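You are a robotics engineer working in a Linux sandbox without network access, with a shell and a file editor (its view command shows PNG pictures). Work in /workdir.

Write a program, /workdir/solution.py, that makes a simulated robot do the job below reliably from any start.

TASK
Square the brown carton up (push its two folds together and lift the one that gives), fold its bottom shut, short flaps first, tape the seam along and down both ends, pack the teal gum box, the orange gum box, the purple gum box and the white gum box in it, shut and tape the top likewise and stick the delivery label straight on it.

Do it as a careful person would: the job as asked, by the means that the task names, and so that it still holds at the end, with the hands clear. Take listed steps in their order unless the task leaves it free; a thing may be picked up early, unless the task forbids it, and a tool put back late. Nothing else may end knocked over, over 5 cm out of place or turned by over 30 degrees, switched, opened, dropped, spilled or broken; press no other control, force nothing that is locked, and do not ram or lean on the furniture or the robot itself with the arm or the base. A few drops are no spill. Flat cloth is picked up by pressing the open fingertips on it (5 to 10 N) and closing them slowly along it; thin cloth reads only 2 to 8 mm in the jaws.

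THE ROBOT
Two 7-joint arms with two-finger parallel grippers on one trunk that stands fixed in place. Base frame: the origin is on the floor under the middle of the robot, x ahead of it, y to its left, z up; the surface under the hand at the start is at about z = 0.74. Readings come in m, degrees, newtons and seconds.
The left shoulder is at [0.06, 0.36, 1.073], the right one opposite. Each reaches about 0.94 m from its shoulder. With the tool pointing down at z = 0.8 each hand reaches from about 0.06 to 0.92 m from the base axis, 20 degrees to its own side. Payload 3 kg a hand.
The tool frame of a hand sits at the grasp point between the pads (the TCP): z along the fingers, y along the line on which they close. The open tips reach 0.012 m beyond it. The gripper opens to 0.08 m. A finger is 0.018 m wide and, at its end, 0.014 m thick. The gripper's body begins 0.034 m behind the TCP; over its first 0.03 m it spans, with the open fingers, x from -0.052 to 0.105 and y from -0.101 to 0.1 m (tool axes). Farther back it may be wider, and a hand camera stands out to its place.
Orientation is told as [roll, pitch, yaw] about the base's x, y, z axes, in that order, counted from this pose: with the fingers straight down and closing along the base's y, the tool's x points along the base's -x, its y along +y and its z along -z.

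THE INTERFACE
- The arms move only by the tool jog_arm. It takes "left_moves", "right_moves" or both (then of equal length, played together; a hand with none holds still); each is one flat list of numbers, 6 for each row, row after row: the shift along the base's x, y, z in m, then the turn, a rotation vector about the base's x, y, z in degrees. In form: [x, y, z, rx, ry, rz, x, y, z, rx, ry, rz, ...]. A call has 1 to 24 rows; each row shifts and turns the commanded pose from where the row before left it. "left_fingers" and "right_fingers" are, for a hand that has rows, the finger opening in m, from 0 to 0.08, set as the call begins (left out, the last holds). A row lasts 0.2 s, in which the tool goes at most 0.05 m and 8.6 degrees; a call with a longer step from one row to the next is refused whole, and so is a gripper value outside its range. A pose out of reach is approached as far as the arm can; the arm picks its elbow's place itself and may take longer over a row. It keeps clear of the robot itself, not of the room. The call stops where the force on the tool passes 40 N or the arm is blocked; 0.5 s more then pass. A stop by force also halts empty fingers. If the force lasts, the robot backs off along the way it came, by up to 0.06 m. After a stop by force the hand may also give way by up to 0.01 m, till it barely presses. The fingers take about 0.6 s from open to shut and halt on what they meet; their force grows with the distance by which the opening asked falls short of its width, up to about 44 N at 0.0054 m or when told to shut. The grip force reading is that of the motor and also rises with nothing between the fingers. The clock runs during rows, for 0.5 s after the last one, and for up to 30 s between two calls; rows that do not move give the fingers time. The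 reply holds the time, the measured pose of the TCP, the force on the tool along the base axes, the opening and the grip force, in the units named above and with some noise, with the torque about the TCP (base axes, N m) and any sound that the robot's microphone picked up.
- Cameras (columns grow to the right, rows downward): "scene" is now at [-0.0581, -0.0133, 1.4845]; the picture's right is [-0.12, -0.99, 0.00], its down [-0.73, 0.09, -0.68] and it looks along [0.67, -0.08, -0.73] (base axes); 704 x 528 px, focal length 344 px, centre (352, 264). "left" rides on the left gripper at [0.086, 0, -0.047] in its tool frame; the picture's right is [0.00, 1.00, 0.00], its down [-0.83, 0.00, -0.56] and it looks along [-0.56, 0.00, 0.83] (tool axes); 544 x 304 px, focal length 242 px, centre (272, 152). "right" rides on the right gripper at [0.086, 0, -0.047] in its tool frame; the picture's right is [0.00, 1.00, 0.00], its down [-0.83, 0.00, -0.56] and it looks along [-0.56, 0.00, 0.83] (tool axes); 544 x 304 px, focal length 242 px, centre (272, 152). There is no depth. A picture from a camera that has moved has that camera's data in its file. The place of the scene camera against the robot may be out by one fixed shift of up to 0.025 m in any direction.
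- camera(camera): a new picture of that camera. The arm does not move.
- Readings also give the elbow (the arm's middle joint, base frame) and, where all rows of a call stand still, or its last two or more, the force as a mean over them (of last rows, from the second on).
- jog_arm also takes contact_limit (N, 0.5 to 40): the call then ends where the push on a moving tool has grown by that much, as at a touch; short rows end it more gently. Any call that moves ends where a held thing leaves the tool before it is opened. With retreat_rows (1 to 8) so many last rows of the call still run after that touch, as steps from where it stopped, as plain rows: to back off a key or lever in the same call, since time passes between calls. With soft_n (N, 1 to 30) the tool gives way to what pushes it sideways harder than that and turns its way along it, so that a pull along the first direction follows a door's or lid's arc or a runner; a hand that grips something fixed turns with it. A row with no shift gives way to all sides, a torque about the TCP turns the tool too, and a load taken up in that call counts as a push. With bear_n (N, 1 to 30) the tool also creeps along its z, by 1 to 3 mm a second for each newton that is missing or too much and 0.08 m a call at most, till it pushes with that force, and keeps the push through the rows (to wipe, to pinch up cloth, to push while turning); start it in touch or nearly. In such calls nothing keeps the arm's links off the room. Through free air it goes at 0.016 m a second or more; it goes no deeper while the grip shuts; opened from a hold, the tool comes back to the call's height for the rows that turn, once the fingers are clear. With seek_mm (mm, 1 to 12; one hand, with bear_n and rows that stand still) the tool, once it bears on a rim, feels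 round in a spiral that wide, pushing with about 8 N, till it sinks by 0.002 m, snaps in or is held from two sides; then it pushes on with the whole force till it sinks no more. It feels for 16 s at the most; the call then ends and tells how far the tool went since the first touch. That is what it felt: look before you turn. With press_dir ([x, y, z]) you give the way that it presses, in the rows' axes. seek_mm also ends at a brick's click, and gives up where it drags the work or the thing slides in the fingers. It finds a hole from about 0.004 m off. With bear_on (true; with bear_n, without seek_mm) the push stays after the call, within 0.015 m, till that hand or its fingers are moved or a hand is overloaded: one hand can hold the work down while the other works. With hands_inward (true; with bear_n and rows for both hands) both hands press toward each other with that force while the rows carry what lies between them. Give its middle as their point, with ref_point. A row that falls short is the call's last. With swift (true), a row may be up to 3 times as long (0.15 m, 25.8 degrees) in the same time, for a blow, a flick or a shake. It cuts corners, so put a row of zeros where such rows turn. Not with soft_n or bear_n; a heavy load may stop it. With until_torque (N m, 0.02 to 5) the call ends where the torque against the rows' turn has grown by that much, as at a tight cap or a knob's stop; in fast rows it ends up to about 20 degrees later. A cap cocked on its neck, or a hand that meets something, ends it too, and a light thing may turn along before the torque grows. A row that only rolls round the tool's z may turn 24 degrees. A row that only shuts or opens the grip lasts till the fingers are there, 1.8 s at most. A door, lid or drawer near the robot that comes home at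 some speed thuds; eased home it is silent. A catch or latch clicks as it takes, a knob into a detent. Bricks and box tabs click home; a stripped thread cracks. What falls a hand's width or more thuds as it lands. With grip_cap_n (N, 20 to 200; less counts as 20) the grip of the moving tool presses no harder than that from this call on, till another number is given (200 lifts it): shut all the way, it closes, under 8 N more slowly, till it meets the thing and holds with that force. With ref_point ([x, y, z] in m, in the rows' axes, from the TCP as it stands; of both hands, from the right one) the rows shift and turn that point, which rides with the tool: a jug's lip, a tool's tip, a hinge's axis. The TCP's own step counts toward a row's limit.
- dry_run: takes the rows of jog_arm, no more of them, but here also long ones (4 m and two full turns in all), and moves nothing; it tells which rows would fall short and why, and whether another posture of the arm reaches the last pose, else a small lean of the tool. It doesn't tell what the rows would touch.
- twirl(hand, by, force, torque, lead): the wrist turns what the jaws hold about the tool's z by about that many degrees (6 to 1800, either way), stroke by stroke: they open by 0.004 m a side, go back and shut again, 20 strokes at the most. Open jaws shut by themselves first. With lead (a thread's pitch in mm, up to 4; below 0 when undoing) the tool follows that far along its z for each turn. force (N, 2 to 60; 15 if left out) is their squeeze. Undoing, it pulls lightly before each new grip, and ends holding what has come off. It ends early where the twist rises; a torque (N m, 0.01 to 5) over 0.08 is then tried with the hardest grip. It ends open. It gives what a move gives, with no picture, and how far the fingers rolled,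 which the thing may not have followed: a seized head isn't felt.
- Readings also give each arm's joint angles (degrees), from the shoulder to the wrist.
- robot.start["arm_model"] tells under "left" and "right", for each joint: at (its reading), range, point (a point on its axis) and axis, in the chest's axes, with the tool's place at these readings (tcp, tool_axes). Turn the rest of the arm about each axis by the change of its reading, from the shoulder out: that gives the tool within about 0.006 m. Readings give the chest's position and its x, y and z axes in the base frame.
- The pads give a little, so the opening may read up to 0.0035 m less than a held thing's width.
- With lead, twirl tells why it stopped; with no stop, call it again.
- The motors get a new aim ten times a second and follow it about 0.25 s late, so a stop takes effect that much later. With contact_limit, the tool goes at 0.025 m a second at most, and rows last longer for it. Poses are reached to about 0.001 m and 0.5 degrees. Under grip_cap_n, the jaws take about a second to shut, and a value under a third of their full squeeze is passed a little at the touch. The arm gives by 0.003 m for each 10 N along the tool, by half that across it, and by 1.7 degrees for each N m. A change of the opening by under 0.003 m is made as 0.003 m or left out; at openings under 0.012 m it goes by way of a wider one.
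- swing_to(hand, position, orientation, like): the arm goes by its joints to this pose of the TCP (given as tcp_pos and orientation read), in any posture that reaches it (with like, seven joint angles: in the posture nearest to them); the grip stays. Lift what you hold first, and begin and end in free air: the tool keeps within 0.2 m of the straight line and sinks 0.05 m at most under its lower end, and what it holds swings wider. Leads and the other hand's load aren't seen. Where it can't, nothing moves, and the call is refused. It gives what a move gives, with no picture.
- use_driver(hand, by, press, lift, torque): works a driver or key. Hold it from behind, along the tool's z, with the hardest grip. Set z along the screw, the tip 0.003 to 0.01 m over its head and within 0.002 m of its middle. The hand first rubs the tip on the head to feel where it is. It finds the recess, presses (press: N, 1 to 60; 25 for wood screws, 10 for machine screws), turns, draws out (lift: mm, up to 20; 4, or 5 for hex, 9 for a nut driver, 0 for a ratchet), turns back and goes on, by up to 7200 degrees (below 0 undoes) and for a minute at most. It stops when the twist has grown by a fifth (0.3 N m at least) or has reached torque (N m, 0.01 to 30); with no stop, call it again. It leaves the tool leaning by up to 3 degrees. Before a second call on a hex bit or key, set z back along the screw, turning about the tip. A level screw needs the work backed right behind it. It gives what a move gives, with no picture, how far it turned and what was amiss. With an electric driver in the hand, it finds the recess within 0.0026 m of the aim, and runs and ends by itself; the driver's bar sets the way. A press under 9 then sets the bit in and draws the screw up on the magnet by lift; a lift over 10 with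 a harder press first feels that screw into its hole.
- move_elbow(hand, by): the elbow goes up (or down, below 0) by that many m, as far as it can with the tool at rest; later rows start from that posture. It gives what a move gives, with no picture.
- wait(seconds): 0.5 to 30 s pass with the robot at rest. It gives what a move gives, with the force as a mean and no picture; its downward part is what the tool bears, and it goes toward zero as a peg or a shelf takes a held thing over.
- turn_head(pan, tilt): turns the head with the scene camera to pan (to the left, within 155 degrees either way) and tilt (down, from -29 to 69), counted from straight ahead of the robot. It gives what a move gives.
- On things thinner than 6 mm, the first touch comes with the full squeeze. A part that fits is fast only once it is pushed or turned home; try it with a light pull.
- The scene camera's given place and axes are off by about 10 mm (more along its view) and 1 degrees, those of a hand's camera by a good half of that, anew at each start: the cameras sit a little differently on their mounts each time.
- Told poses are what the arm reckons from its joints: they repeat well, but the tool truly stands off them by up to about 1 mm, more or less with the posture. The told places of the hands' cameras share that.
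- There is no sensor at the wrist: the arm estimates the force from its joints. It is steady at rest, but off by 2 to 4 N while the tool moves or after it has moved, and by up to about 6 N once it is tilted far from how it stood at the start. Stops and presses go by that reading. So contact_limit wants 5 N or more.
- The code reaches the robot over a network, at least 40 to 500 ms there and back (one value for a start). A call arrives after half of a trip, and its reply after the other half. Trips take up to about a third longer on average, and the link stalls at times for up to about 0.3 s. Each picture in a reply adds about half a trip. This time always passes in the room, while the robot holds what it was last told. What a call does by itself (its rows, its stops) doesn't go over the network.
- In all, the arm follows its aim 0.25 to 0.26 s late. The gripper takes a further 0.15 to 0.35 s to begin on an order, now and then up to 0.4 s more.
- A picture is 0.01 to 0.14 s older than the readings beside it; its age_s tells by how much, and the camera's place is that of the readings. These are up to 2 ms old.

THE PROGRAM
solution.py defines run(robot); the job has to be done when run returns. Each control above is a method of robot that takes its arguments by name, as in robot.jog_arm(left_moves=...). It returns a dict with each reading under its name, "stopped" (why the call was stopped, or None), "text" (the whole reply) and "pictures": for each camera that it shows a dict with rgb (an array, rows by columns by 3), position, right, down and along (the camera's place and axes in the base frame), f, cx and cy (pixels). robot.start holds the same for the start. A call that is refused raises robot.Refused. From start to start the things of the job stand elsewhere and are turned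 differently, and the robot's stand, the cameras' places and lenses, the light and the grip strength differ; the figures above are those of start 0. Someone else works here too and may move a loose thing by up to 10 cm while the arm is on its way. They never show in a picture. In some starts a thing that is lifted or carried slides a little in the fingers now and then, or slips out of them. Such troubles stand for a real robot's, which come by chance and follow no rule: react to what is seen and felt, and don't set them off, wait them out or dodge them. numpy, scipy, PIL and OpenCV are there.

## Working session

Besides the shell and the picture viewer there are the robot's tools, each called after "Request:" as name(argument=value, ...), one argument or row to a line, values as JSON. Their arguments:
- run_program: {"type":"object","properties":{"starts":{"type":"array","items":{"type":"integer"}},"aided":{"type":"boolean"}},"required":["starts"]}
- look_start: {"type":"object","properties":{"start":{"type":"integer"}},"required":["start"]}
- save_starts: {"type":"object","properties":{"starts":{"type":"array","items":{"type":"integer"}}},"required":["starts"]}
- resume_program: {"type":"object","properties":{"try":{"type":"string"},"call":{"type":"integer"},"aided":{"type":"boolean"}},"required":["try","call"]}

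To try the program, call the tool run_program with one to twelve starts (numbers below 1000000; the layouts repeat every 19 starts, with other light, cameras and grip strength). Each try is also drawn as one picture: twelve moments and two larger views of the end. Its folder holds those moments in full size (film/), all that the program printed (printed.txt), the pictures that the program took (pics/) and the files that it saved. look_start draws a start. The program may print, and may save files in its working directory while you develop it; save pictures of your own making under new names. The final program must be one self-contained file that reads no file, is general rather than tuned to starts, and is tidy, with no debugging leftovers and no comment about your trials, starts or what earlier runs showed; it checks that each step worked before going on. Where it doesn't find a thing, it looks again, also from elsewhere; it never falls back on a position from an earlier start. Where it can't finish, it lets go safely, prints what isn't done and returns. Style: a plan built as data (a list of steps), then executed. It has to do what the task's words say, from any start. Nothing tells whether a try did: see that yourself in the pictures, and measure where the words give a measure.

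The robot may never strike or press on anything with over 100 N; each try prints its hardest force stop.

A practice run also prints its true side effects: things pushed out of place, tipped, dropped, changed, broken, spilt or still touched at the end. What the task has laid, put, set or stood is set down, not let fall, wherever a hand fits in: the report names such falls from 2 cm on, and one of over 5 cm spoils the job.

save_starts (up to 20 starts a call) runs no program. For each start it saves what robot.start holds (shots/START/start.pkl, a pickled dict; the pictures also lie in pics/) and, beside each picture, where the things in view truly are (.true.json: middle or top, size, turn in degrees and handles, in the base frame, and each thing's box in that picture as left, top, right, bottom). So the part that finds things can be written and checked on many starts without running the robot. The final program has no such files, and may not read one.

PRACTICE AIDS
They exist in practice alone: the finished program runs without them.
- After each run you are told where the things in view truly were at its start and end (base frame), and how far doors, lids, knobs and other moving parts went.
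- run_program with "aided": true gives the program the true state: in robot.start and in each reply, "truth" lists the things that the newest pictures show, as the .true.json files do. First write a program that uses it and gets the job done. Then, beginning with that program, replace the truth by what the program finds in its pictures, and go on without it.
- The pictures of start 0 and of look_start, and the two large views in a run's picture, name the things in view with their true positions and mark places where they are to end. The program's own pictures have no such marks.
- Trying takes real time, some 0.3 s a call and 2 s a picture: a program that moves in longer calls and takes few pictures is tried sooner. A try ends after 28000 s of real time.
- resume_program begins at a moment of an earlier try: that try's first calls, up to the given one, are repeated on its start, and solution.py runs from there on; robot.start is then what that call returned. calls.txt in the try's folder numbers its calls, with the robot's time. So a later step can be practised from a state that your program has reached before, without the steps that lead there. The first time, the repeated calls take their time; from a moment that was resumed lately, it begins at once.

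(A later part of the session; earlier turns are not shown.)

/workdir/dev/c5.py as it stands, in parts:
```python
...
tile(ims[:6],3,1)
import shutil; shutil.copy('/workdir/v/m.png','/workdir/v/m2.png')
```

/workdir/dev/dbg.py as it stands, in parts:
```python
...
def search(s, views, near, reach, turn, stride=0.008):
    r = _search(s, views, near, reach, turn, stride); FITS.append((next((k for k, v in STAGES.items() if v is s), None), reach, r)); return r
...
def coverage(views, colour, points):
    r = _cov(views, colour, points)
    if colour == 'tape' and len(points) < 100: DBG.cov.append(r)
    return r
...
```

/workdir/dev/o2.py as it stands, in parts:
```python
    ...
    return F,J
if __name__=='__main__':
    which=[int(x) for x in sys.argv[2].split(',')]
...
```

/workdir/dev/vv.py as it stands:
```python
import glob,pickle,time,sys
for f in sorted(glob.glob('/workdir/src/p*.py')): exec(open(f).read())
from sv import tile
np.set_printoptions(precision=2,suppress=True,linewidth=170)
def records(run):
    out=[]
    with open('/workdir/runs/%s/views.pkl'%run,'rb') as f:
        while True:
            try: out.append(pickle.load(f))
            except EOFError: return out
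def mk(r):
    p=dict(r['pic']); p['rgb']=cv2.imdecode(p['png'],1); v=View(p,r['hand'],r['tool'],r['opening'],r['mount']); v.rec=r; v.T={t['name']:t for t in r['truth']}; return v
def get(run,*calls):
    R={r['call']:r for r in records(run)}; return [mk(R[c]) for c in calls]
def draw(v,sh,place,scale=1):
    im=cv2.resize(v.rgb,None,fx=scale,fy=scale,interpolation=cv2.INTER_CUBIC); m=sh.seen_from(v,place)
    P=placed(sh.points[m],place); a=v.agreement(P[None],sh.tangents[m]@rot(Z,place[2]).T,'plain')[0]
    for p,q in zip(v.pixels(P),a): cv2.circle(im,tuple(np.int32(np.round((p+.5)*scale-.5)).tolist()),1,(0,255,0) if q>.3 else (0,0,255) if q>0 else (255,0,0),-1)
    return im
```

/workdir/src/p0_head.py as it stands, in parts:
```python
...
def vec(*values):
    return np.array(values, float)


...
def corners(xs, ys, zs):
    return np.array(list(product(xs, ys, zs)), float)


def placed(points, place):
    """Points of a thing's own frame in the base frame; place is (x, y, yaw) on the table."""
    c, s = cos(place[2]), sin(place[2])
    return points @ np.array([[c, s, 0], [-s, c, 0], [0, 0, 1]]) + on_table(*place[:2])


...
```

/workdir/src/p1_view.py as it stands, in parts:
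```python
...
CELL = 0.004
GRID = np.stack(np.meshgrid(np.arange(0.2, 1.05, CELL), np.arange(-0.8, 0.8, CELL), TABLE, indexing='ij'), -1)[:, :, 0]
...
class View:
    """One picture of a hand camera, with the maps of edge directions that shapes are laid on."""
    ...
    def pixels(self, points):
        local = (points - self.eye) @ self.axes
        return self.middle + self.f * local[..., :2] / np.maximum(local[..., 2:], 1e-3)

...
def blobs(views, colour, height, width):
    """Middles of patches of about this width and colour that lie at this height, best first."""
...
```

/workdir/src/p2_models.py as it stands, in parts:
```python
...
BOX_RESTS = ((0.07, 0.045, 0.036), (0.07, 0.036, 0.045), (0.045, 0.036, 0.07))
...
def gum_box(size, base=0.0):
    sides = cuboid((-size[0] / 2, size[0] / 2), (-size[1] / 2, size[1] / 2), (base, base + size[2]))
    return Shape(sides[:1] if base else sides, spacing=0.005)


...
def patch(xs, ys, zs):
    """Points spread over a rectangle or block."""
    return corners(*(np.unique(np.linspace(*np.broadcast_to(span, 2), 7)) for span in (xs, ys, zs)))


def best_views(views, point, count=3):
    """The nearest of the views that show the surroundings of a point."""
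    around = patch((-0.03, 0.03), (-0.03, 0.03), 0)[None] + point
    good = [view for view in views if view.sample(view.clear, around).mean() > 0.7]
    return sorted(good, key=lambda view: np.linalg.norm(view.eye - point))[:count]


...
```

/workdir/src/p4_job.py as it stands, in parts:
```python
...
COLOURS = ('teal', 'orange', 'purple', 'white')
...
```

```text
truly, at the start (base frame, m): brown carton middle [0.653, -0.061, 0.742], turned -76.0 degrees; teal gum box middle [0.477, 0.094, 0.758], turned 33.0 degrees; brown carton inside top [0.612, -0.071, 0.806], turned -76.0 degrees; orange gum box middle [0.573, 0.171, 0.758], turned 32.0 degrees; purple gum box middle [0.684, 0.135, 0.758], turned -26.0 degrees; white gum box middle [0.645, 0.266, 0.758], turned 107.0 degrees; delivery label middle [0.763, 0.193, 0.815], turned -80.0 degrees; brown carton left bottom flap middle [0.571, -0.048, 0.748], turned to 0.0 degrees (shut 90.0, open 0.0); brown carton front bottom flap middle [0.576, -0.081, 0.742], turned to 0.0 degrees (shut 90.0, open 0.0); brown carton back bottom flap middle [0.607, -0.202, 0.75], turned to 0.0 degrees (shut 90.0, open 0.0); white lead middle [0.591, 0.38, 0.743]; brown carton left wall middle [0.645, -0.029, 0.748], turned to 2.0 degrees (shut 90.0, open 0.0); brown carton back wall middle [0.684, -0.182, 0.75], turned to 178.0 degrees (shut 90.0, open 0.0); brown carton left top flap middle [0.719, -0.01, 0.748], turned to 0.0 degrees (shut 90.0, open 0.0); brown carton front top flap middle [0.731, -0.041, 0.742], turned to 0.0 degrees (shut 90.0, open 0.0); white plug middle [0.709, 0.332, 0.746], turned -90.0 degrees
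truly, at the end (base frame, m): brown carton middle [0.511, -0.035, 0.79], turned 5.0 degrees; delivery label middle [0.522, -0.064, 0.84], turned -84.0 degrees; brown carton left top flap middle [0.455, -0.103, 0.834], turned to 89.8 degrees (shut 90.0, open 0.0); brown carton back top flap middle [0.526, -0.131, 0.838], turned to 90.0 degrees (shut 90.0, open 0.0); brown carton front top flap middle [0.514, -0.067, 0.838], turned to 90.2 degrees (shut 90.0, open 0.0); brown carton left wall middle [0.424, -0.107, 0.79], turned to 87.0 degrees (shut 90.0, open 0.0); brown carton back wall middle [0.529, -0.162, 0.79], turned to 93.0 degrees (shut 90.0, open 0.0); brown carton right wall middle [0.617, -0.09, 0.79], turned to 87.0 degrees (shut 90.0, open 0.0)
truly, parts that move: brown carton left bottom flap turns from 90 (shut) to 0 (open) degrees: 0 at the start, 0 to 149 on the way, 89.6 at the end; brown carton front bottom flap turns from 90 (shut) to 0 (open) degrees: 0 at the start, -1.2 to 90.4 on the way, 90 at the end; brown carton back bottom flap turns from 90 (shut) to 0 (open) degrees: 0 at the start, 0 to 90.4 on the way, 90 at the end; brown carton left wall turns from 90 (shut) to 0 (open) degrees: 2 at the start, 2 to 135 on the way, 87 at the end; brown carton back wall turns from 90 (shut) to 0 (open) degrees: 178 at the start, 45 to 178 on the way, 93 at the end; brown carton left top flap turns from 90 (shut) to 0 (open) degrees: 0 at the start, 0 to 97.2 on the way, 89.8 at the end; brown carton front top flap turns from 90 (shut) to 0 (open) degrees: 0 at the start, -97 to 90.4 on the way, 90.2 at the end; brown carton back top flap turns from 90 (shut) to 0 (open) degrees: 0 at the start, -96.5 to 90.4 on the way, 90 at the end
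set the gum boxes aside: the grip is not as wide as it should be
set the gum boxes aside: the purple gum box was not where it should be
set the gum boxes aside: stopped in row 3 (left hand): the held thing left the tool; the commanded pose is now the measured one
The carton is packed, taped and labelled.

start 42: the program ran to its end; ended at 1045 s after 496 calls; force stops 0; side effects: none; picture: runs/060_start42/film.png
truly, at the start (base frame, m): brown carton middle [0.622, -0.095, 0.742], turned -106.0 degrees; teal gum box middle [0.517, 0.109, 0.758], turned 154.0 degrees; brown carton inside top [0.581, -0.084, 0.806], turned -106.0 degrees; orange gum box middle [0.675, 0.205, 0.758], turned -84.0 degrees; purple gum box middle [0.789, 0.27, 0.758], turned -179.0 degrees; white gum box middle [0.729, 0.065, 0.758], turned -96.0 degrees; delivery label middle [0.799, 0.151, 0.815], turned -91.0 degrees; white lead middle [0.641, 0.38, 0.743]; brown carton left wall middle [0.631, -0.064, 0.748], turned to 2.0 degrees (shut 90.0, open 0.0); brown carton left bottom flap middle [0.558, -0.043, 0.748], turned to 0.0 degrees (shut 90.0, open 0.0); brown carton back wall middle [0.587, -0.215, 0.75], turned to 178.0 degrees (shut 90.0, open 0.0); brown carton front bottom flap middle [0.545, -0.073, 0.742], turned to 0.0 degrees (shut 90.0, open 0.0); brown carton back bottom flap middle [0.51, -0.193, 0.75], turned to 0.0 degrees (shut 90.0, open 0.0); brown carton left top flap middle [0.704, -0.085, 0.748], turned to 0.0 degrees (shut 90.0, open 0.0); brown carton front top flap middle [0.699, -0.118, 0.742], turned to 0.0 degrees (shut 90.0, open 0.0); brown carton back top flap middle [0.664, -0.238, 0.75], turned to 0.0 degrees (shut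 90.0, open 0.0)
truly, at the end (base frame, m): brown carton middle [0.513, -0.032, 0.79], turned 5.0 degrees; delivery label middle [0.518, -0.063, 0.84], turned -85.0 degrees; brown carton left top flap middle [0.456, -0.099, 0.834], turned to 89.8 degrees (shut 90.0, open 0.0); brown carton back top flap middle [0.527, -0.127, 0.838], turned to 90.1 degrees (shut 90.0, open 0.0); brown carton front top flap middle [0.515, -0.064, 0.838], turned to 90.2 degrees (shut 90.0, open 0.0); brown carton left wall middle [0.424, -0.103, 0.79], turned to 86.9 degrees (shut 90.0, open 0.0); brown carton back wall middle [0.529, -0.159, 0.79], turned to 93.1 degrees (shut 90.0, open 0.0); brown carton right wall middle [0.617, -0.088, 0.79], turned to 86.9 degrees (shut 90.0, open 0.0)
truly, parts that move: brown carton left wall turns from 90 (shut) to 0 (open) degrees: 2 at the start, 2 to 135 on the way, 86.9 at the end; brown carton left bottom flap turns from 90 (shut) to 0 (open) degrees: 0 at the start, 0 to 149.2 on the way, 89.6 at the end; brown carton back wall turns from 90 (shut) to 0 (open) degrees: 178 at the start, 45 to 178 on the way, 93.1 at the end; brown carton front bottom flap turns from 90 (shut) to 0 (open) degrees: 0 at the start, -1.1 to 90.4 on the way, 90 at the end; brown carton back bottom flap turns from 90 (shut) to 0 (open) degrees: 0 at the start, 0 to 90.4 on the way, 90 at the end; brown carton left top flap turns from 90 (shut) to 0 (open) degrees: 0 at the start, 0 to 97.4 on the way, 89.8 at the end; brown carton front top flap turns from 90 (shut) to 0 (open) degrees: 0 at the start, -97.7 to 90.4 on the way, 90.2 at the end; brown carton back top flap turns from 90 (shut) to 0 (open) degrees: 0 at the start, -95.8 to 90.4 on the way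, 90.1 at the end
The carton is packed, taped and labelled.

start 43: the program ran to its end; ended at 1221 s after 536 calls; force stops 1, the hardest at 40 N; side effects: none; picture: runs/060_start43/film.png
truly, at the start (base frame, m): brown carton middle [0.613, 0.023, 0.742], turned -119.0 degrees; teal gum box middle [0.517, 0.208, 0.758], turned 47.0 degrees; brown carton inside top [0.577, 0.044, 0.806], turned -119.0 degrees; orange gum box middle [0.694, 0.181, 0.758], turned -90.0 degrees; purple gum box middle [0.793, 0.1, 0.758], turned 126.0 degrees; white gum box middle [0.677, 0.281, 0.758], turned 6.0 degrees; delivery label middle [0.875, 0.169, 0.815], turned -82.0 degrees; brown carton back top flap middle [0.622, -0.125, 0.75], turned to 0.0 degrees (shut 90.0, open 0.0); brown carton back wall middle [0.552, -0.086, 0.75], turned to 178.0 degrees (shut 90.0, open 0.0); brown carton back bottom flap middle [0.482, -0.047, 0.75], turned to 0.0 degrees (shut 90.0, open 0.0); brown carton front top flap middle [0.683, -0.016, 0.742], turned to 0.0 degrees (shut 90.0, open 0.0); brown carton left top flap middle [0.696, 0.014, 0.748], turned to 0.0 degrees (shut 90.0, open 0.0); white lead middle [0.691, 0.38, 0.743]; brown carton left wall middle [0.629, 0.051, 0.748], turned to 2.0 degrees (shut 90.0, open 0.0); brown carton left bottom flap middle [0.563, 0.089, 0.748], turned to 0.0 degrees (shut 90.0, open 0.0); brown carton front bottom flap middle [0.544, 0.062, 0.742], turned to 0.0 degrees (shut 90.0, open 0.0)
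truly, at the end (base frame, m): brown carton middle [0.511, -0.031, 0.79], turned 5.0 degrees; delivery label middle [0.518, -0.063, 0.84], turned -84.0 degrees; brown carton left top flap middle [0.454, -0.099, 0.834], turned to 89.8 degrees (shut 90.0, open 0.0); brown carton back top flap middle [0.525, -0.127, 0.838], turned to 90.1 degrees (shut 90.0, open 0.0); brown carton front top flap middle [0.513, -0.063, 0.838], turned to 90.2 degrees (shut 90.0, open 0.0); brown carton left wall middle [0.423, -0.103, 0.79], turned to 86.9 degrees (shut 90.0, open 0.0); brown carton back wall middle [0.528, -0.159, 0.79], turned to 93.1 degrees (shut 90.0, open 0.0); brown carton right wall middle [0.616, -0.087, 0.79], turned to 86.9 degrees (shut 90.0, open 0.0)
truly, parts that move: brown carton back top flap turns from 90 (shut) to 0 (open) degrees: 0 at the start, -97.8 to 90.4 on the way, 90.1 at the end; brown carton back wall turns from 90 (shut) to 0 (open) degrees: 178 at the start, 45 to 178 on the way, 93.1 at the end; brown carton back bottom flap turns from 90 (shut) to 0 (open) degrees: 0 at the start, 0 to 90.4 on the way, 90 at the end; brown carton front top flap turns from 90 (shut) to 0 (open) degrees: 0 at the start, -97.6 to 90.4 on the way, 90.2 at the end; brown carton left top flap turns from 90 (shut) to 0 (open) degrees: 0 at the start, 0 to 97.9 on the way, 89.8 at the end; brown carton left wall turns from 90 (shut) to 0 (open) degrees: 2 at the start, 2 to 135 on the way, 86.9 at the end; brown carton left bottom flap turns from 90 (shut) to 0 (open) degrees: 0 at the start, 0 to 149.7 on the way, 89.6 at the end; brown carton front bottom flap turns from 90 (shut) to 0 (open) degrees: 0 at the start, -1.1 to 90.4 on the way, 90 at the end
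pack the teal gum box: the grip is not as wide as it should be
pack the teal gum box: the teal gum box was not where it should be
The carton is packed, taped and labelled.

start 44: the program ran to its end; ended at 159 s after 78 calls; force stops 0; side effects: none; picture: runs/060_start44/film.png
truly, at the start (base frame, m): brown carton middle [0.704, -0.144, 0.742], turned -103.0 degrees; teal gum box middle [0.708, 0.083, 0.758], turned 81.0 degrees; brown carton inside top [0.663, -0.135, 0.806], turned -103.0 degrees; orange gum box middle [0.496, 0.069, 0.758], turned -84.0 degrees; purple gum box middle [0.712, 0.01, 0.758], turned -98.0 degrees; white gum box middle [0.639, 0.164, 0.758], turned -178.0 degrees; delivery label middle [0.814, 0.112, 0.815], turned -88.0 degrees; brown carton back bottom flap middle [0.597, -0.247, 0.75], turned to 0.0 degrees (shut 90.0, open 0.0); brown carton front bottom flap middle [0.626, -0.126, 0.742], turned to 0.0 degrees (shut 90.0, open 0.0); brown carton back wall middle [0.675, -0.266, 0.75], turned to 178.0 degrees (shut 90.0, open 0.0); brown carton left bottom flap middle [0.637, -0.095, 0.748], turned to 0.0 degrees (shut 90.0, open 0.0); white lead middle [0.641, 0.28, 0.743]; brown carton left wall middle [0.711, -0.113, 0.748], turned to 2.0 degrees (shut 90.0, open 0.0); brown carton back top flap middle [0.753, -0.284, 0.75], turned to 0.0 degrees (shut 90.0, open 0.0); brown carton front top flap middle [0.782, -0.163, 0.742], turned to 0.0 degrees (shut 90.0, open 0.0); brown carton left top flap middle [0.785, -0.13, 0.748], turned to 0.0 degrees (shut 90.0, open 0.0)
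truly, at the end (base frame, m): teal gum box middle [0.461, 0.392, 0.758], turned 0.0 degrees; brown carton inside top [0.663, -0.135, 0.806], turned -103.0 degrees; orange gum box middle [0.461, 0.591, 0.758], turned -180.0 degrees; purple gum box middle [0.46, 0.491, 0.758], turned -90.0 degrees; white gum box middle [0.732, 0.178, 0.758], turned -172.0 degrees; delivery label middle [0.814, 0.112, 0.815], turned -88.0 degrees; brown carton back bottom flap middle [0.597, -0.247, 0.75], turned to 0.0 degrees (shut 90.0, open 0.0); brown carton front bottom flap middle [0.626, -0.126, 0.742], turned to 0.0 degrees (shut 90.0, open 0.0); brown carton left bottom flap middle [0.637, -0.095, 0.748], turned to 0.0 degrees (shut 90.0, open 0.0)
truly, parts that move: brown carton back bottom flap turns from 90 (shut) to 0 (open) degrees: 0 at the start, 0 to 0 on the way, 0 at the end; brown carton front bottom flap turns from 90 (shut) to 0 (open) degrees: 0 at the start, 0 to 0 on the way, 0 at the end; brown carton back wall turns from 90 (shut) to 0 (open) degrees: 178 at the start, 178 to 178 on the way, 178 at the end; brown carton left bottom flap turns from 90 (shut) to 0 (open) degrees: 0 at the start, 0 to 0 on the way, 0 at the end; brown carton left wall turns from 90 (shut) to 0 (open) degrees: 2 at the start, 2 to 2 on the way, 2 at the end; brown carton back top flap turns from 90 (shut) to 0 (open) degrees: 0 at the start, 0 to 0 on the way, 0 at the end; brown carton front top flap turns from 90 (shut) to 0 (open) degrees: 0 at the start, 0 to 0 on the way, 0 at the end; brown carton left top flap turns from 90 (shut) to 0 (open) degrees: 0 at the start, 0 to 0 on the way, 0 at the end
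set the gum boxes aside: the grip is not as wide as it should be
set the gum boxes aside: the white gum box was not where it should be
set the gum boxes aside: no hand can get at the thing
set the gum boxes aside: no hand can get at the thing
set the gum boxes aside: no hand can get at the thing
set the gum boxes aside: no hand can get at the thing
Not done: set the gum boxes aside; draw the flat carton near; square the carton up; stand it bottom up; fold the short bottom flaps; turn it lengthwise; fold the long bottom flaps; tape the bottom; put the tape gun back; tip it on end; tip it on its bottom; spread the long top flaps; pack the teal gum box; pack the orange gum box; pack the purple gum box; pack the white gum box; fold the short top flaps; fold the long top flaps; tape the top; put the tape gun back; make way to the label; stick the label on

start 45: the program ran to its end; ended at 1044 s after 482 calls; force stops 0; side effects: none; picture: runs/060_start45/film.png
truly, at the start (base frame, m): brown carton middle [0.758, -0.235, 0.742], turned -96.0 degrees; teal gum box middle [0.571, -0.01, 0.758], turned 108.0 degrees; brown carton inside top [0.716, -0.231, 0.806], turned -96.0 degrees; orange gum box middle [0.714, 0.061, 0.758], turned -96.0 degrees; purple gum box middle [0.68, -0.017, 0.758], turned -100.0 degrees; white gum box middle [0.815, -0.075, 0.758], turned 12.0 degrees; delivery label middle [0.877, -0.003, 0.815], turned -89.0 degrees; white lead middle [0.691, 0.23, 0.743]; brown carton back bottom flap middle [0.666, -0.351, 0.75], turned to 0.0 degrees (shut 90.0, open 0.0); brown carton front bottom flap middle [0.679, -0.227, 0.742], turned to 0.0 degrees (shut 90.0, open 0.0); brown carton right bottom flap middle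 [0.666, -0.384, 0.744], turned to -0.0 degrees (shut 90.0, open 0.0); brown carton left bottom flap middle [0.686, -0.195, 0.748], turned to 0.0 degrees (shut 90.0, open 0.0); white plug middle [0.809, 0.278, 0.746], turned -90.0 degrees; white plug middle [0.809, 0.182, 0.746], turned -90.0 degrees; green plug middle [0.809, 0.342, 0.746], turned -90.0 degrees; brown carton back wall middle [0.745, -0.36, 0.75], turned to 178.0 degrees (shut 90.0, open 0.0)
truly, at the end (base frame, m): brown carton middle [0.512, -0.139, 0.79], turned 5.0 degrees; delivery label middle [0.521, -0.167, 0.84], turned -85.0 degrees; brown carton left top flap middle [0.456, -0.206, 0.834], turned to 89.8 degrees (shut 90.0, open 0.0); brown carton front top flap middle [0.515, -0.17, 0.838], turned to 90.2 degrees (shut 90.0, open 0.0); brown carton back top flap middle [0.527, -0.234, 0.838], turned to 90.1 degrees (shut 90.0, open 0.0); brown carton right top flap middle [0.586, -0.198, 0.834], turned to 89.8 degrees (shut 90.0, open 0.0); brown carton left wall middle [0.424, -0.211, 0.79], turned to 87.0 degrees (shut 90.0, open 0.0); brown carton back wall middle [0.529, -0.266, 0.79], turned to 93.0 degrees (shut 90.0, open 0.0); brown carton right wall middle [0.617, -0.194, 0.79], turned to 87.0 degrees (shut 90.0, open 0.0)
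truly, parts that move: brown carton back bottom flap turns from 90 (shut) to 0 (open) degrees: 0 at the start, 0 to 90.4 on the way, 90 at the end; brown carton front bottom flap turns from 90 (shut) to 0 (open) degrees: 0 at the start, -1.1 to 90.4 on the way, 90 at the end; brown carton right bottom flap turns from 90 (shut) to 0 (open) degrees: -0 at the start, -0 to 150.6 on the way, 89.6 at the end; brown carton left bottom flap turns from 90 (shut) to 0 (open) degrees: 0 at the start, 0 to 150 on the way, 89.6 at the end; brown carton back wall turns from 90 (shut) to 0 (open) degrees: 178 at the start, 45 to 178 on the way, 93 at the end; brown carton left wall turns from 90 (shut) to 0 (open) degrees: 2 at the start, 2 to 135 on the way, 87 at the end; brown carton back top flap turns from 90 (shut) to 0 (open) degrees: 0 at the start, -98.1 to 90.4 on the way, 90.1 at the end; brown carton left top flap turns from 90 (shut) to 0 (open) degrees: 0 at the start, 0 to 98.6 on the way, 89.8 at the end
The carton is packed, taped and labelled.

start 46: the program ran to its end; ended at 973 s after 482 calls; force stops 0; side effects: none; picture: runs/060_start46/film.png
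truly, at the start (base frame, m): brown carton middle [0.56, -0.081, 0.742], turned -108.0 degrees; teal gum box middle [0.518, 0.084, 0.758], turned 106.0 degrees; brown carton inside top [0.519, -0.068, 0.806], turned -108.0 degrees; orange gum box middle [0.451, 0.195, 0.758], turned 159.0 degrees; purple gum box middle [0.747, 0.006, 0.758], turned 32.0 degrees; white gum box middle [0.561, 0.201, 0.758], turned 20.0 degrees; delivery label middle [0.668, 0.176, 0.815], turned -79.0 degrees; white lead middle [0.591, 0.38, 0.743]; white plug middle [0.709, 0.332, 0.746], turned -90.0 degrees; label feeder middle [0.71, 0.185, 0.777], turned -79.0 degrees; white plug middle [0.709, 0.428, 0.746], turned -90.0 degrees; brown carton left top flap middle [0.642, -0.073, 0.748], turned to 0.0 degrees (shut 90.0, open 0.0); brown carton front top flap middle [0.636, -0.105, 0.742], turned to 0.0 degrees (shut 90.0, open 0.0); brown carton back top flap middle [0.598, -0.224, 0.75], turned to 0.0 degrees (shut 90.0, open 0.0); carton leaflet middle [0.925, -0.15, 0.873], turned -90.0 degrees; green plug middle [0.71, 0.492, 0.746], turned -90.0 degrees
truly, at the end (base frame, m): brown carton middle [0.513, -0.032, 0.79], turned 5.0 degrees; delivery label middle [0.519, -0.062, 0.84], turned -84.0 degrees; brown carton left top flap middle [0.457, -0.1, 0.834], turned to 89.8 degrees (shut 90.0, open 0.0); brown carton back top flap middle [0.528, -0.128, 0.838], turned to 90.1 degrees (shut 90.0, open 0.0); brown carton front top flap middle [0.516, -0.064, 0.838], turned to 90.2 degrees (shut 90.0, open 0.0); brown carton left wall middle [0.426, -0.105, 0.79], turned to 87.0 degrees (shut 90.0, open 0.0); brown carton back wall middle [0.531, -0.159, 0.79], turned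 to 93.0 degrees (shut 90.0, open 0.0); brown carton right wall middle [0.618, -0.087, 0.79], turned to 87.0 degrees (shut 90.0, open 0.0); label feeder middle [0.71, 0.185, 0.777], turned -79.0 degrees
truly, parts that move: brown carton left top flap turns from 90 (shut) to 0 (open) degrees: 0 at the start, 0 to 101.4 on the way, 89.8 at the end; brown carton front top flap turns from 90 (shut) to 0 (open) degrees: 0 at the start, -97.3 to 90.4 on the way, 90.2 at the end; brown carton back top flap turns from 90 (shut) to 0 (open) degrees: 0 at the start, -97.8 to 90.4 on the way, 90.1 at the end; brown carton back bottom flap turns from 90 (shut) to 0 (open) degrees: 0 at the start, 0 to 90.4 on the way, 90 at the end; brown carton back wall turns from 90 (shut) to 0 (open) degrees: 178 at the start, 45 to 178 on the way, 93 at the end; brown carton front bottom flap turns from 90 (shut) to 0 (open) degrees: 0 at the start, -1.2 to 90.4 on the way, 90 at the end; brown carton left bottom flap turns from 90 (shut) to 0 (open) degrees: 0 at the start, 0 to 151.5 on the way, 89.6 at the end; brown carton left wall turns from 90 (shut) to 0 (open) degrees: 2 at the start, 2 to 135 on the way, 87 at the end
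The carton is packed, taped and labelled.
```

```bash
cd /workdir/dev; ./S 060 130 | grep -v "^$" | head -120; echo; cat ../runs/060_start44/log.txt | cut -c1-160 | tail -30
```

```text
22:40:59
## 060_start21
202|440 TROUBLE stopped in row 8 (right hand): the held thing left the tool
210|454    TAPE [100,100,100,100,100]
223|479 TROUBLE stopped in row 1 (right hand): the held thing left the tool
341|712 TROUBLE the fingers met something on the way down
363|751 TROUBLE the white gum box was not where it should be
515|1069    TAPE [95,100,95,100,100]
588|1200 END cpu 52
## 060_start26
216|443    TAPE [100,100,100,100,100]
412|840    TAPE [99,100,94,100,100]
486|967 END cpu 34
## 060_start36
211|449    TAPE [100,100,100,100,100]
258|550 TROUBLE stopped in row 3 (left hand): the held thing left the tool
464|964    TAPE [100,100,100,100,100]
533|1087 END cpu 35
## 060_start38
62|137 TROUBLE the white gum box was not where it should be
67|147 TROUBLE the fingers met something on the way down
79|172 TROUBLE the purple gum box was not where it should be
127|281    sight standing 0.07  square 0.41 [474.9,-1.6,-93.0] standing* 0.15  square* 0.41 [474.9,-1.6,-93.0]
175|406 TROUBLE stopped in row 13 (right hand): the held thing left the tool
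267|600    TAPE [100,100,100,100,100]
450|1019 TROUBLE stopped in row 2 (right hand): the held thing left the tool
457|1031    TAPE [100,100,100,100,100]
481|1087    DROP handle [ 721. -262.  805.] [-99.  -5.  12.] [[0.727,-0.261,0.802]] 173.0 90
532|1212 TROUBLE stopped in row 7 (right hand): the held thing left the tool
626|1393 END cpu 63
## 060_start39
20|51 TROUBLE the grip is not as wide as it should be
47|106 TROUBLE stopped in row 5 (left hand): the held thing left the tool
60|131 TROUBLE the orange gum box was not where it should be
246|560    TAPE [100,100,100,100,100]
428|982 TROUBLE stopped in row 8 (right hand): the held thing left the tool
435|994    TAPE [100,100,100,100,100]
533|1191 REFUSED swing_to it found no way there; nothing moved
535|1191 END cpu 35
## 060_start40
20|50 TROUBLE the grip is not as wide as it should be
33|76 TROUBLE the teal gum box was not where it should be
234|516    TAPE [95,100,100,100,100]
433|955    TAPE [88,98,92,100,100]
505|1089 END cpu 34
## 060_start41
63|147 TROUBLE the grip is not as wide as it should be
76|180 TROUBLE the purple gum box was not where it should be
83|195 TROUBLE stopped in row 3 (left hand): the held thing left the tool
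246|596    TAPE [100,100,100,100,100]
443|1072    TAPE [100,100,100,100,100]
514|1218 END cpu 34
## 060_start42
230|489    TAPE [100,100,100,100,100]
426|917    TAPE [100,100,100,100,100]
496|1044 END cpu 32
## 060_start43
214|503    TAPE [100,100,100,100,100]
259|612 TROUBLE the grip is not as wide as it should be
289|668 TROUBLE the teal gum box was not where it should be
465|1075    TAPE [100,100,100,100,100]
536|1220 END cpu 38
## 060_start44
34|75 TROUBLE the grip is not as wide as it should be
48|102 TROUBLE the white gum box was not where it should be
76|154 TROUBLE no hand can get at the thing
78|159 TROUBLE no hand can get at the thing
78|159 TROUBLE no hand can get at the thing
78|159 TROUBLE no hand can get at the thing
78|159 END cpu 22
## 060_start45
212|472    TAPE [100,100,100,100,100]
408|904    TAPE [100,99,90,100,100]
482|1043 END cpu 33
## 060_start46
212|442    TAPE [100,100,100,100,100]
410|850    TAPE [93,100,100,100,100]
482|972 END cpu 34

0|0 == 0 find the things
13|14    seek carton [703, -144, -103] err [-1.   0.5  0.1] tilt 0  
13|14    seek tape gun [612, -519, 352] err [0.9 2.4 0.3] tilt 0  
13|14    seek label [812, 111, 2] err [-1.9 -0.6 -0.2] tilt 0  
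13|14    seek teal gum box [707, 82, -9] err [-0.8 -0.8 -0.3] tilt 0  
13|14    seek orange gum box [496, 68, 6] err [ 0.2 -0.8 -0.4] tilt 0  
13|14    seek purple gum box [711, 10, -8] err [-1.3  0.4 -0.2] tilt 0  
13|14    seek white gum box [639, 163, -88] err [-0.1 -0.5  0.3] tilt 0  
13|14 == 1 set the gum boxes aside
34|75 TROUBLE the grip is not as wide as it should be
42|91    moved white gum box [93. 14.  0.] -> [0.732, 0.178, 0.758] -172.0 0
48|102    seek white gum box [880, -93, 78] err [ 147.6 -270.6  -20.4] tilt 0 SCAN (0.07, 0.036, 0.045)
48|102 TROUBLE the white gum box was not where it should be
76|154 TROUBLE no hand can get at the thing
78|159 TROUBLE no hand can get at the thing
78|159 TROUBLE no hand can get at the thing
78|159 TROUBLE no hand can get at the thing
78|159 END cpu 22
78|159     teal gum box {'centre': [0.461, 0.392, 0.758], 'yaw': 0.0, 'tilt': 0, 'foot_top_z': [0.74, 0.776]}
78|159     orange gum box {'centre': [0.461, 0.591, 0.758], 'yaw': -180.0, 'tilt': 0, 'foot_top_z': [0.74, 0.776]}
78|159     purple gum box {'centre': [0.46, 0.491, 0.758], 'yaw': -90.0, 'tilt': 0, 'foot_top_z': [0.74, 0.776]}
78|159     white gum box {'centre': [0.732, 0.178, 0.758], 'yaw': -172.0, 'tilt': 0, 'foot_top_z': [0.74, 0.776]}
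78|159     delivery label {'centre': [0.814, 0.112, 0.815], 'yaw': -88.0, 'tilt': 0, 'foot_top_z': [0.815, 0.816]}
78|159     red tape gun {'centre': [0.658, -0.509, 0.769], 'yaw': -8.0, 'tilt': 0, 'foot_top_z': [0.74, 0.798], 'handles': [[0.563, -0.513, 0.769]]}
78|159     label feeder {'centre': [0.857, 0.113, 0.777], 'yaw': -88.0, 'tilt': 0, 'foot_top_z': [0.74, 0.815]}
```

View /workdir/runs/060_start44/film.png

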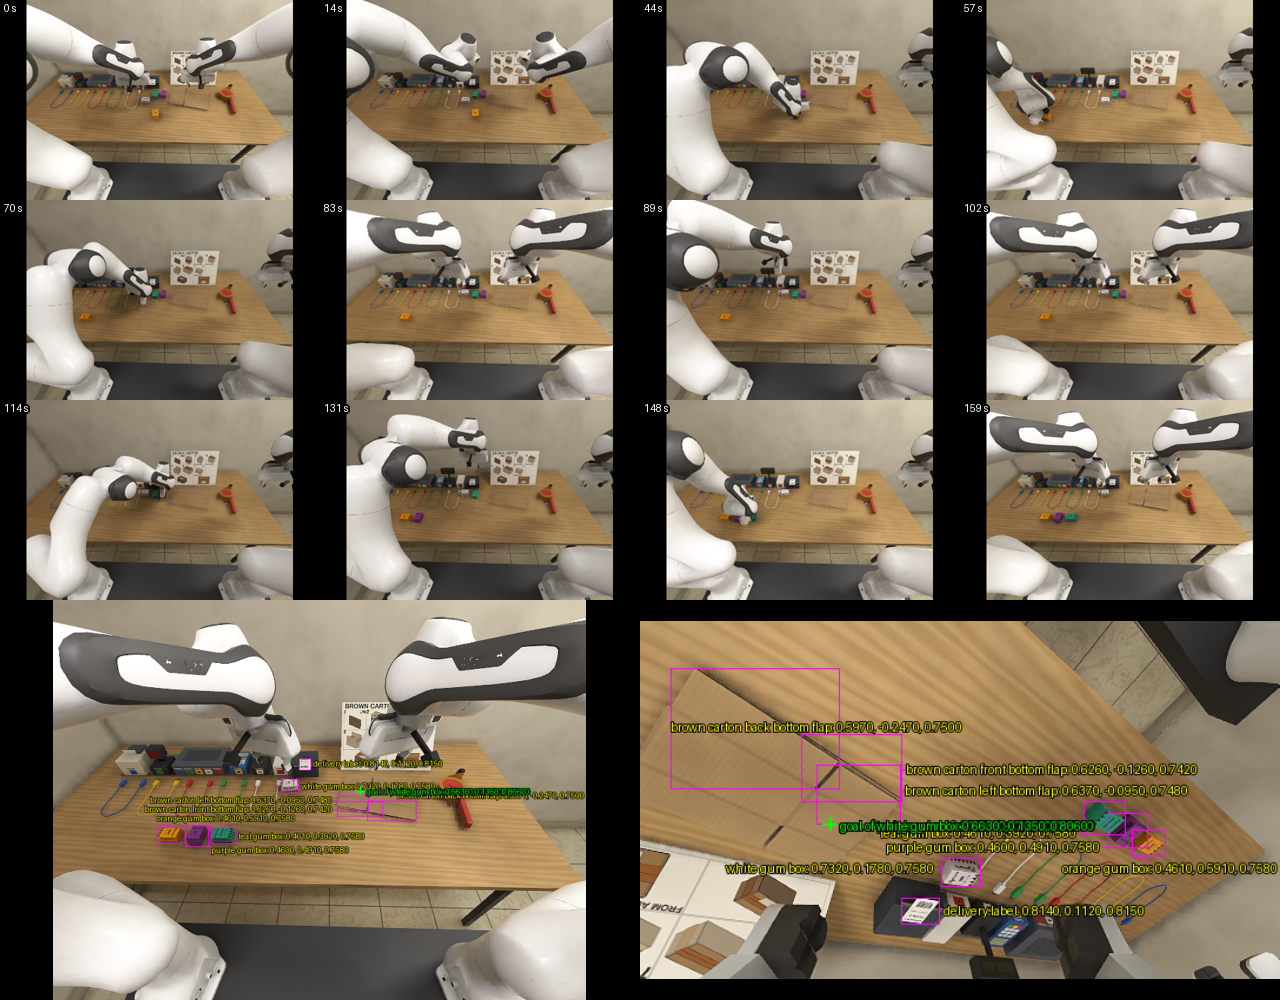

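```bash
cd /workdir/dev; cat q5.py; cat > q7.py <<'E'
import sys,glob,pickle
exec(''.join(open(f).read() for f in sorted(glob.glob('/workdir/src/p*.py'))))
def load(run):
    out=[]
    with open('/workdir/runs/%s/views.pkl'%run,'rb') as f:
        while True:
            try: d=pickle.load(f)
            except EOFError: break
            p=dict(d['pic']); p['rgb']=cv2.imdecode(p['png'],1); d['view']=View(p,d['hand'],d['tool'],d['opening'],d['mount']); out.append(d)
    return out
E
cat > e_tmp.py <<'E'
exec(open('q7.py').read())
D=load('060_start44'); st=pickle.load(open('/workdir/runs/060_start44/state_1.pkl','rb'))
print([(d['call'],d['hand']) for d in D])
g=st['ground']
room=lambda p: ndimage.map_coordinates(g,((p-GRID[0,0])[:,:2]/CELL).T,order=1,mode='nearest')
print(room(np.array([[.732,.178,.74],[.88,-.093,.74]])))
V=[d['view'] for d in D if 35<=d['call']<=48]
for n in range(2,len(V)+1,2):
    b=blobs(V[:n],'white',.036,.045); print(n,[(np.round(s[:2],3).tolist(),round(float(room(s[None])[0]),3)) for s in b[:8]])
    for spot in b[:6]:
        near=best_views(V[:n],spot+Z*.036)
        if near:
            r=[]
            for size in BOX_RESTS:
                place,match=gum_box(size).search(near,vec(*spot[:2],0),.025,90,.005)
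                top=placed(patch((-.4,.4),(-.4,.4),1)*size,place); r.append((round(match,2),round(coverage(near,'white',top),2)))
            print('   ',np.round(spot[:2],3),len(near),r)
im=np.uint8(np.clip(g*1500+128,0,255)); im=cv2.cvtColor(im,cv2.COLOR_GRAY2BGR); im[abs(g)<.003]=(0,0,255)
for p in ([.732,.178],[.88,-.093]): cv2.circle(im,(int((p[1]+.8)/CELL),int((p[0]-.2)/CELL)),4,(0,255,0),1)
im=cv2.resize(im[::-1,::-1],None,fx=2.72,fy=2.72)
rows=[np.hstack([V[i].rgb[...,::-1],V[i+1].rgb[...,::-1]]) for i in range(0,len(V)-1,2)][:3]
cv2.imwrite('/workdir/v/m.png',np.vstack([im[:,:1088]]+rows))
E
python3 e_tmp.py
```

```text
exec(open('vv.py').read())
R=records(sys.argv[1]); R=eval('R['+sys.argv[2]+']'); print([(r['call'],r['hand']) for r in R]); tile([mk(r).rgb for r in R],2,float(sys.argv[3]) if len(sys.argv)>3 else 1)
print([t['name'] for r in R for t in r['truth'] if 'tape' in t['name']])
[(3, 'left'), (4, 'right'), (6, 'left'), (7, 'right'), (9, 'left'), (10, 'right'), (12, 'left'), (13, 'right'), (16, 'left'), (26, 'left'), (30, 'left'), (42, 'left'), (46, 'left'), (47, 'right'), (51, 'left'), (61, 'left'), (65, 'left'), (75, 'left')]
[ 0.06480667 -0.02      ]
2 [([0.728, 0.176], 0.068), ([0.84, -0.068], 0.024), ([0.964, 0.232], -0.144), ([0.84, -0.416], 0.029), ([0.9, 0.108], -0.072), ([0.86, 0.228], -0.04), ([0.828, -0.34], 0.043), ([0.916, -0.084], -0.056)]
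    [0.728 0.176] 2 [(np.float64(0.65), np.float32(0.79)), (np.float64(0.43), np.float32(0.84)), (np.float64(0.22), np.float32(0.46))]
    [ 0.84  -0.068] 1 [(np.float64(0.52), np.float32(1.0)), (np.float64(0.52), np.float32(1.0)), (np.float64(0.51), np.float32(1.0))]
    [0.964 0.232] 1 [(np.float64(0.47), np.float32(1.0)), (np.float64(0.44), np.float32(1.0)), (np.float64(0.31), np.float32(1.0))]
    [ 0.84  -0.416] 1 [(np.float64(0.32), np.float32(1.0)), (np.float64(0.35), np.float32(1.0)), (np.float64(0.27), np.float32(1.0))]
    [0.9   0.108] 1 [(np.float64(0.49), np.float32(0.86)), (np.float64(0.48), np.float32(0.82)), (np.float64(0.36), np.float32(0.0))]
    [0.86  0.228] 1 [(np.float64(0.56), np.float32(0.86)), (np.float64(0.63), np.float32(1.0)), (np.float64(0.41), np.float32(1.0))]
```

View /workdir/v/m.png

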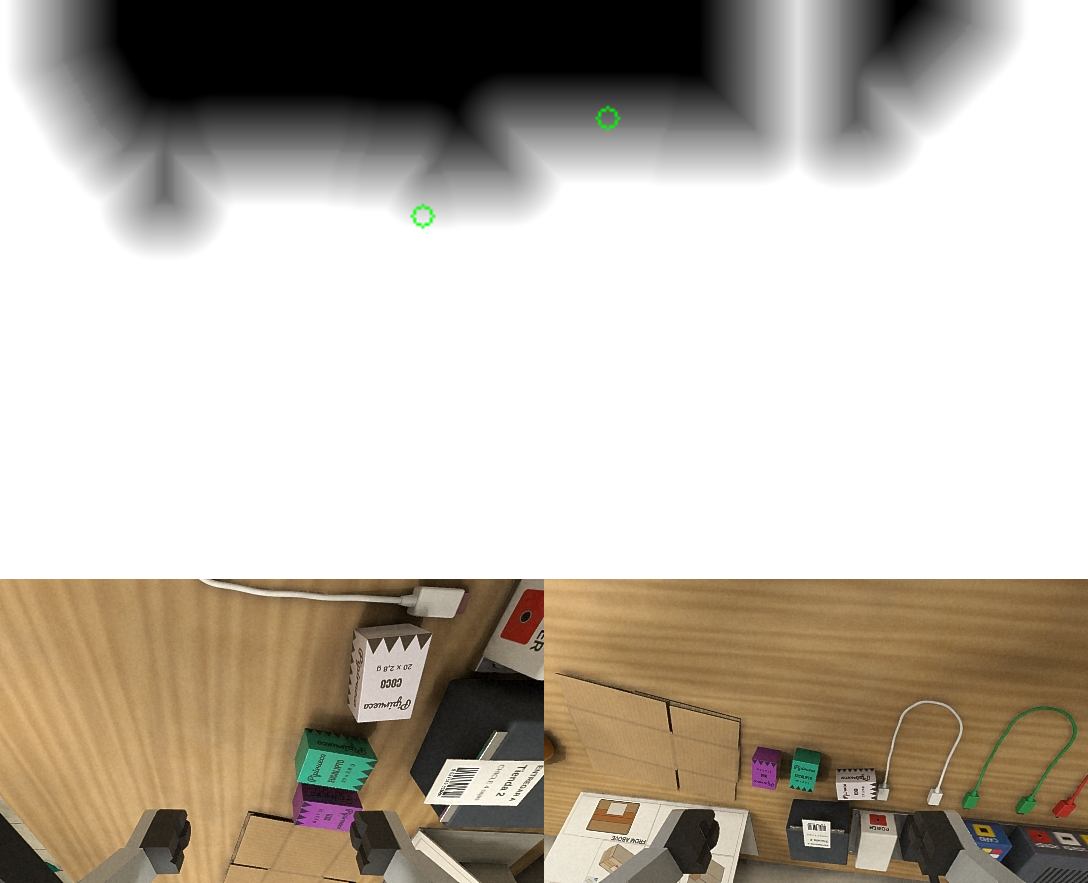

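```bash
cd /workdir/dev; cat > e_tmp.py <<'E'
exec(open('q7.py').read())
D=load('060_start44'); st=pickle.load(open('/workdir/runs/060_start44/state_1.pkl','rb'))
g=st['ground']
room=lambda p: ndimage.map_coordinates(g,((p-GRID[0,0])[:,:2]/CELL).T,order=1,mode='nearest')
V=[d['view'] for d in D if 46<=d['call']<=48]
b=blobs(V,'white',.036,.045); print([(np.round(s[:2],3).tolist(),round(float(room(s[None])[0]),3)) for s in b[:10]])
for spot in b[:8]:
        near=best_views(V,spot+Z*.036)
        if near:
            r=[]
            for size in BOX_RESTS:
                place,match=gum_box(size).search(near,vec(*spot[:2],0),.025,90,.005)
                top=placed(patch((-.4,.4),(-.4,.4),1)*size,place); r.append((round(float(match),2),round(float(coverage(near,'white',top)),2)))
            print('   ',np.round(spot[:2],3),len(near),r)
cv2.imwrite('/workdir/v/m.png',np.hstack([V[0].rgb[...,::-1],V[1].rgb[...,::-1]]))
E
python3 e_tmp.py; ls ../runs | tail -60 | tr '\n' ' '; nproc
```

```text
[([0.728, 0.176], 0.068), ([0.84, -0.068], 0.024), ([0.832, -0.14], 0.032), ([0.856, -0.436], 0.004), ([0.924, -0.088], -0.064), ([0.832, -0.216], 0.028), ([0.964, 0.256], -0.14), ([0.86, 0.284], -0.036), ([0.832, -0.272], 0.028), ([0.856, -0.356], 0.044)]
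    [0.728 0.176] 2 [(0.48, 0.83), (0.3, 0.71), (0.14, 0.05)]
    [ 0.84  -0.068] 1 [(0.52, 1.0), (0.52, 1.0), (0.51, 1.0)]
    [ 0.832 -0.14 ] 1 [(0.15, 0.68), (0.15, 0.91), (0.24, 0.67)]
    [ 0.856 -0.436] 2 [(0.23, 0.71), (0.2, 0.99), (0.27, 0.96)]
    [ 0.924 -0.088] 1 [(0.52, 1.0), (0.52, 1.0), (0.57, 1.0)]
    [ 0.832 -0.216] 1 [(0.11, 0.13), (0.1, 0.29), (0.32, 1.0)]
    [0.964 0.256] 2 [(0.36, 0.56), (0.27, 0.85), (0.19, 0.99)]
    [0.86  0.284] 1 [(0.43, 0.81), (0.5, 0.8), (0.36, 0.0)]
047_start1 047_start10 047_start11 047_start13 047_start14 047_start4 047_start9 048_start0 048_start1 048_start10 048_start11 048_start13 048_start14 048_start4 048_start9 049_start14 050_start19 050_start20 050_start23 050_start27 050_start28 050_start29 050_start30 050_start31 050_start32 050_start33 051_start33 052_start33 053_start33 054_start33 055_start33 056_start17 056_start21 056_start22 056_start23 056_start24 056_start25 056_start26 056_start28 056_start30 056_start34 056_start35 056_start37 057_start26 058_start21 058_start23 059_start23 059_start30 060_start21 060_start26 060_start36 060_start38 060_start39 060_start40 060_start41 060_start42 060_start43 060_start44 060_start45 060_start46 2
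```

```bash
cd /workdir/dev; cat > q8.py <<'E'
exec(open('q7.py').read())
import os
from multiprocessing import Pool
def loadn(run,n):
    out=[]
    with open('/workdir/runs/%s/views.pkl'%run,'rb') as f:
        while len(out)<n:
            try: d=pickle.load(f)
            except EOFError: break
            out.append(d)
    return out
def mk(d,mount=None):
    p=dict(d['pic']); p['rgb']=cv2.imdecode(p['png'],1); return View(p,d['hand'],d['tool'],d['opening'],d['mount'] if mount is None else mount)
def rim(views,colour,place,size):
    ins,outs=[],[]
    for v in views:
        hull=cv2.convexHull(np.int32(v.pixels(placed(corners((-.5,.5),(-.5,.5),(0,1))*size,place))))
        m=np.zeros(v.clear.shape,np.uint8); cv2.fillConvexPoly(m,hull,1)
        d=ndimage.distance_transform_edt(1-m); ring=(d>2)&(d<7)
        ins.append((v.colours[colour]*m).sum()/max(1,(m*v.clear).sum())); outs.append(v.colours[colour][ring].sum()/max(1,v.clear[ring].sum()))
    return np.mean(ins),np.mean(outs)
def work(run):
    D=loadn(run,8); st=pickle.load(open('/workdir/runs/%s/state_1.pkl'%run,'rb')); out=[]
    V=[mk(d,st['mounts'][d['hand']]) for d in D]
    for colour in COLOURS:
        true=st['boxes'][colour][0]
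        for n in (2,4,8) if colour=='white' else (2,):
            for k,spot in enumerate(blobs(V[:n],colour,.036,.045)[:5]):
                near=best_views(V[:n],spot+Z*.036)
                if not near: continue
                for j,size in enumerate(BOX_RESTS):
                    place,match=gum_box(size).search(near,vec(*spot[:2],0),.025,90,.005)
                    top=placed(patch((-.4,.4),(-.4,.4),1)*size,place)
                    out.append((run,colour,n,k,j,len(near),float(match),float(coverage(near,colour,top)),*rim(near,colour,place,size),np.hypot(*(place-true)[:2]),place))
    return out
if __name__=='__main__':
    runs=[r for r in sorted(os.listdir('/workdir/runs')) if r[:3] in ('056','060')]
    with Pool(2) as p: R=sum(p.map(work,runs),[])
    pickle.dump(R,open('/tmp/boxstats.pkl','wb'))
E
time python3 q8.py
```

```text
real	2m26.963s
user	4m43.575s
sys	0m0.364s
```

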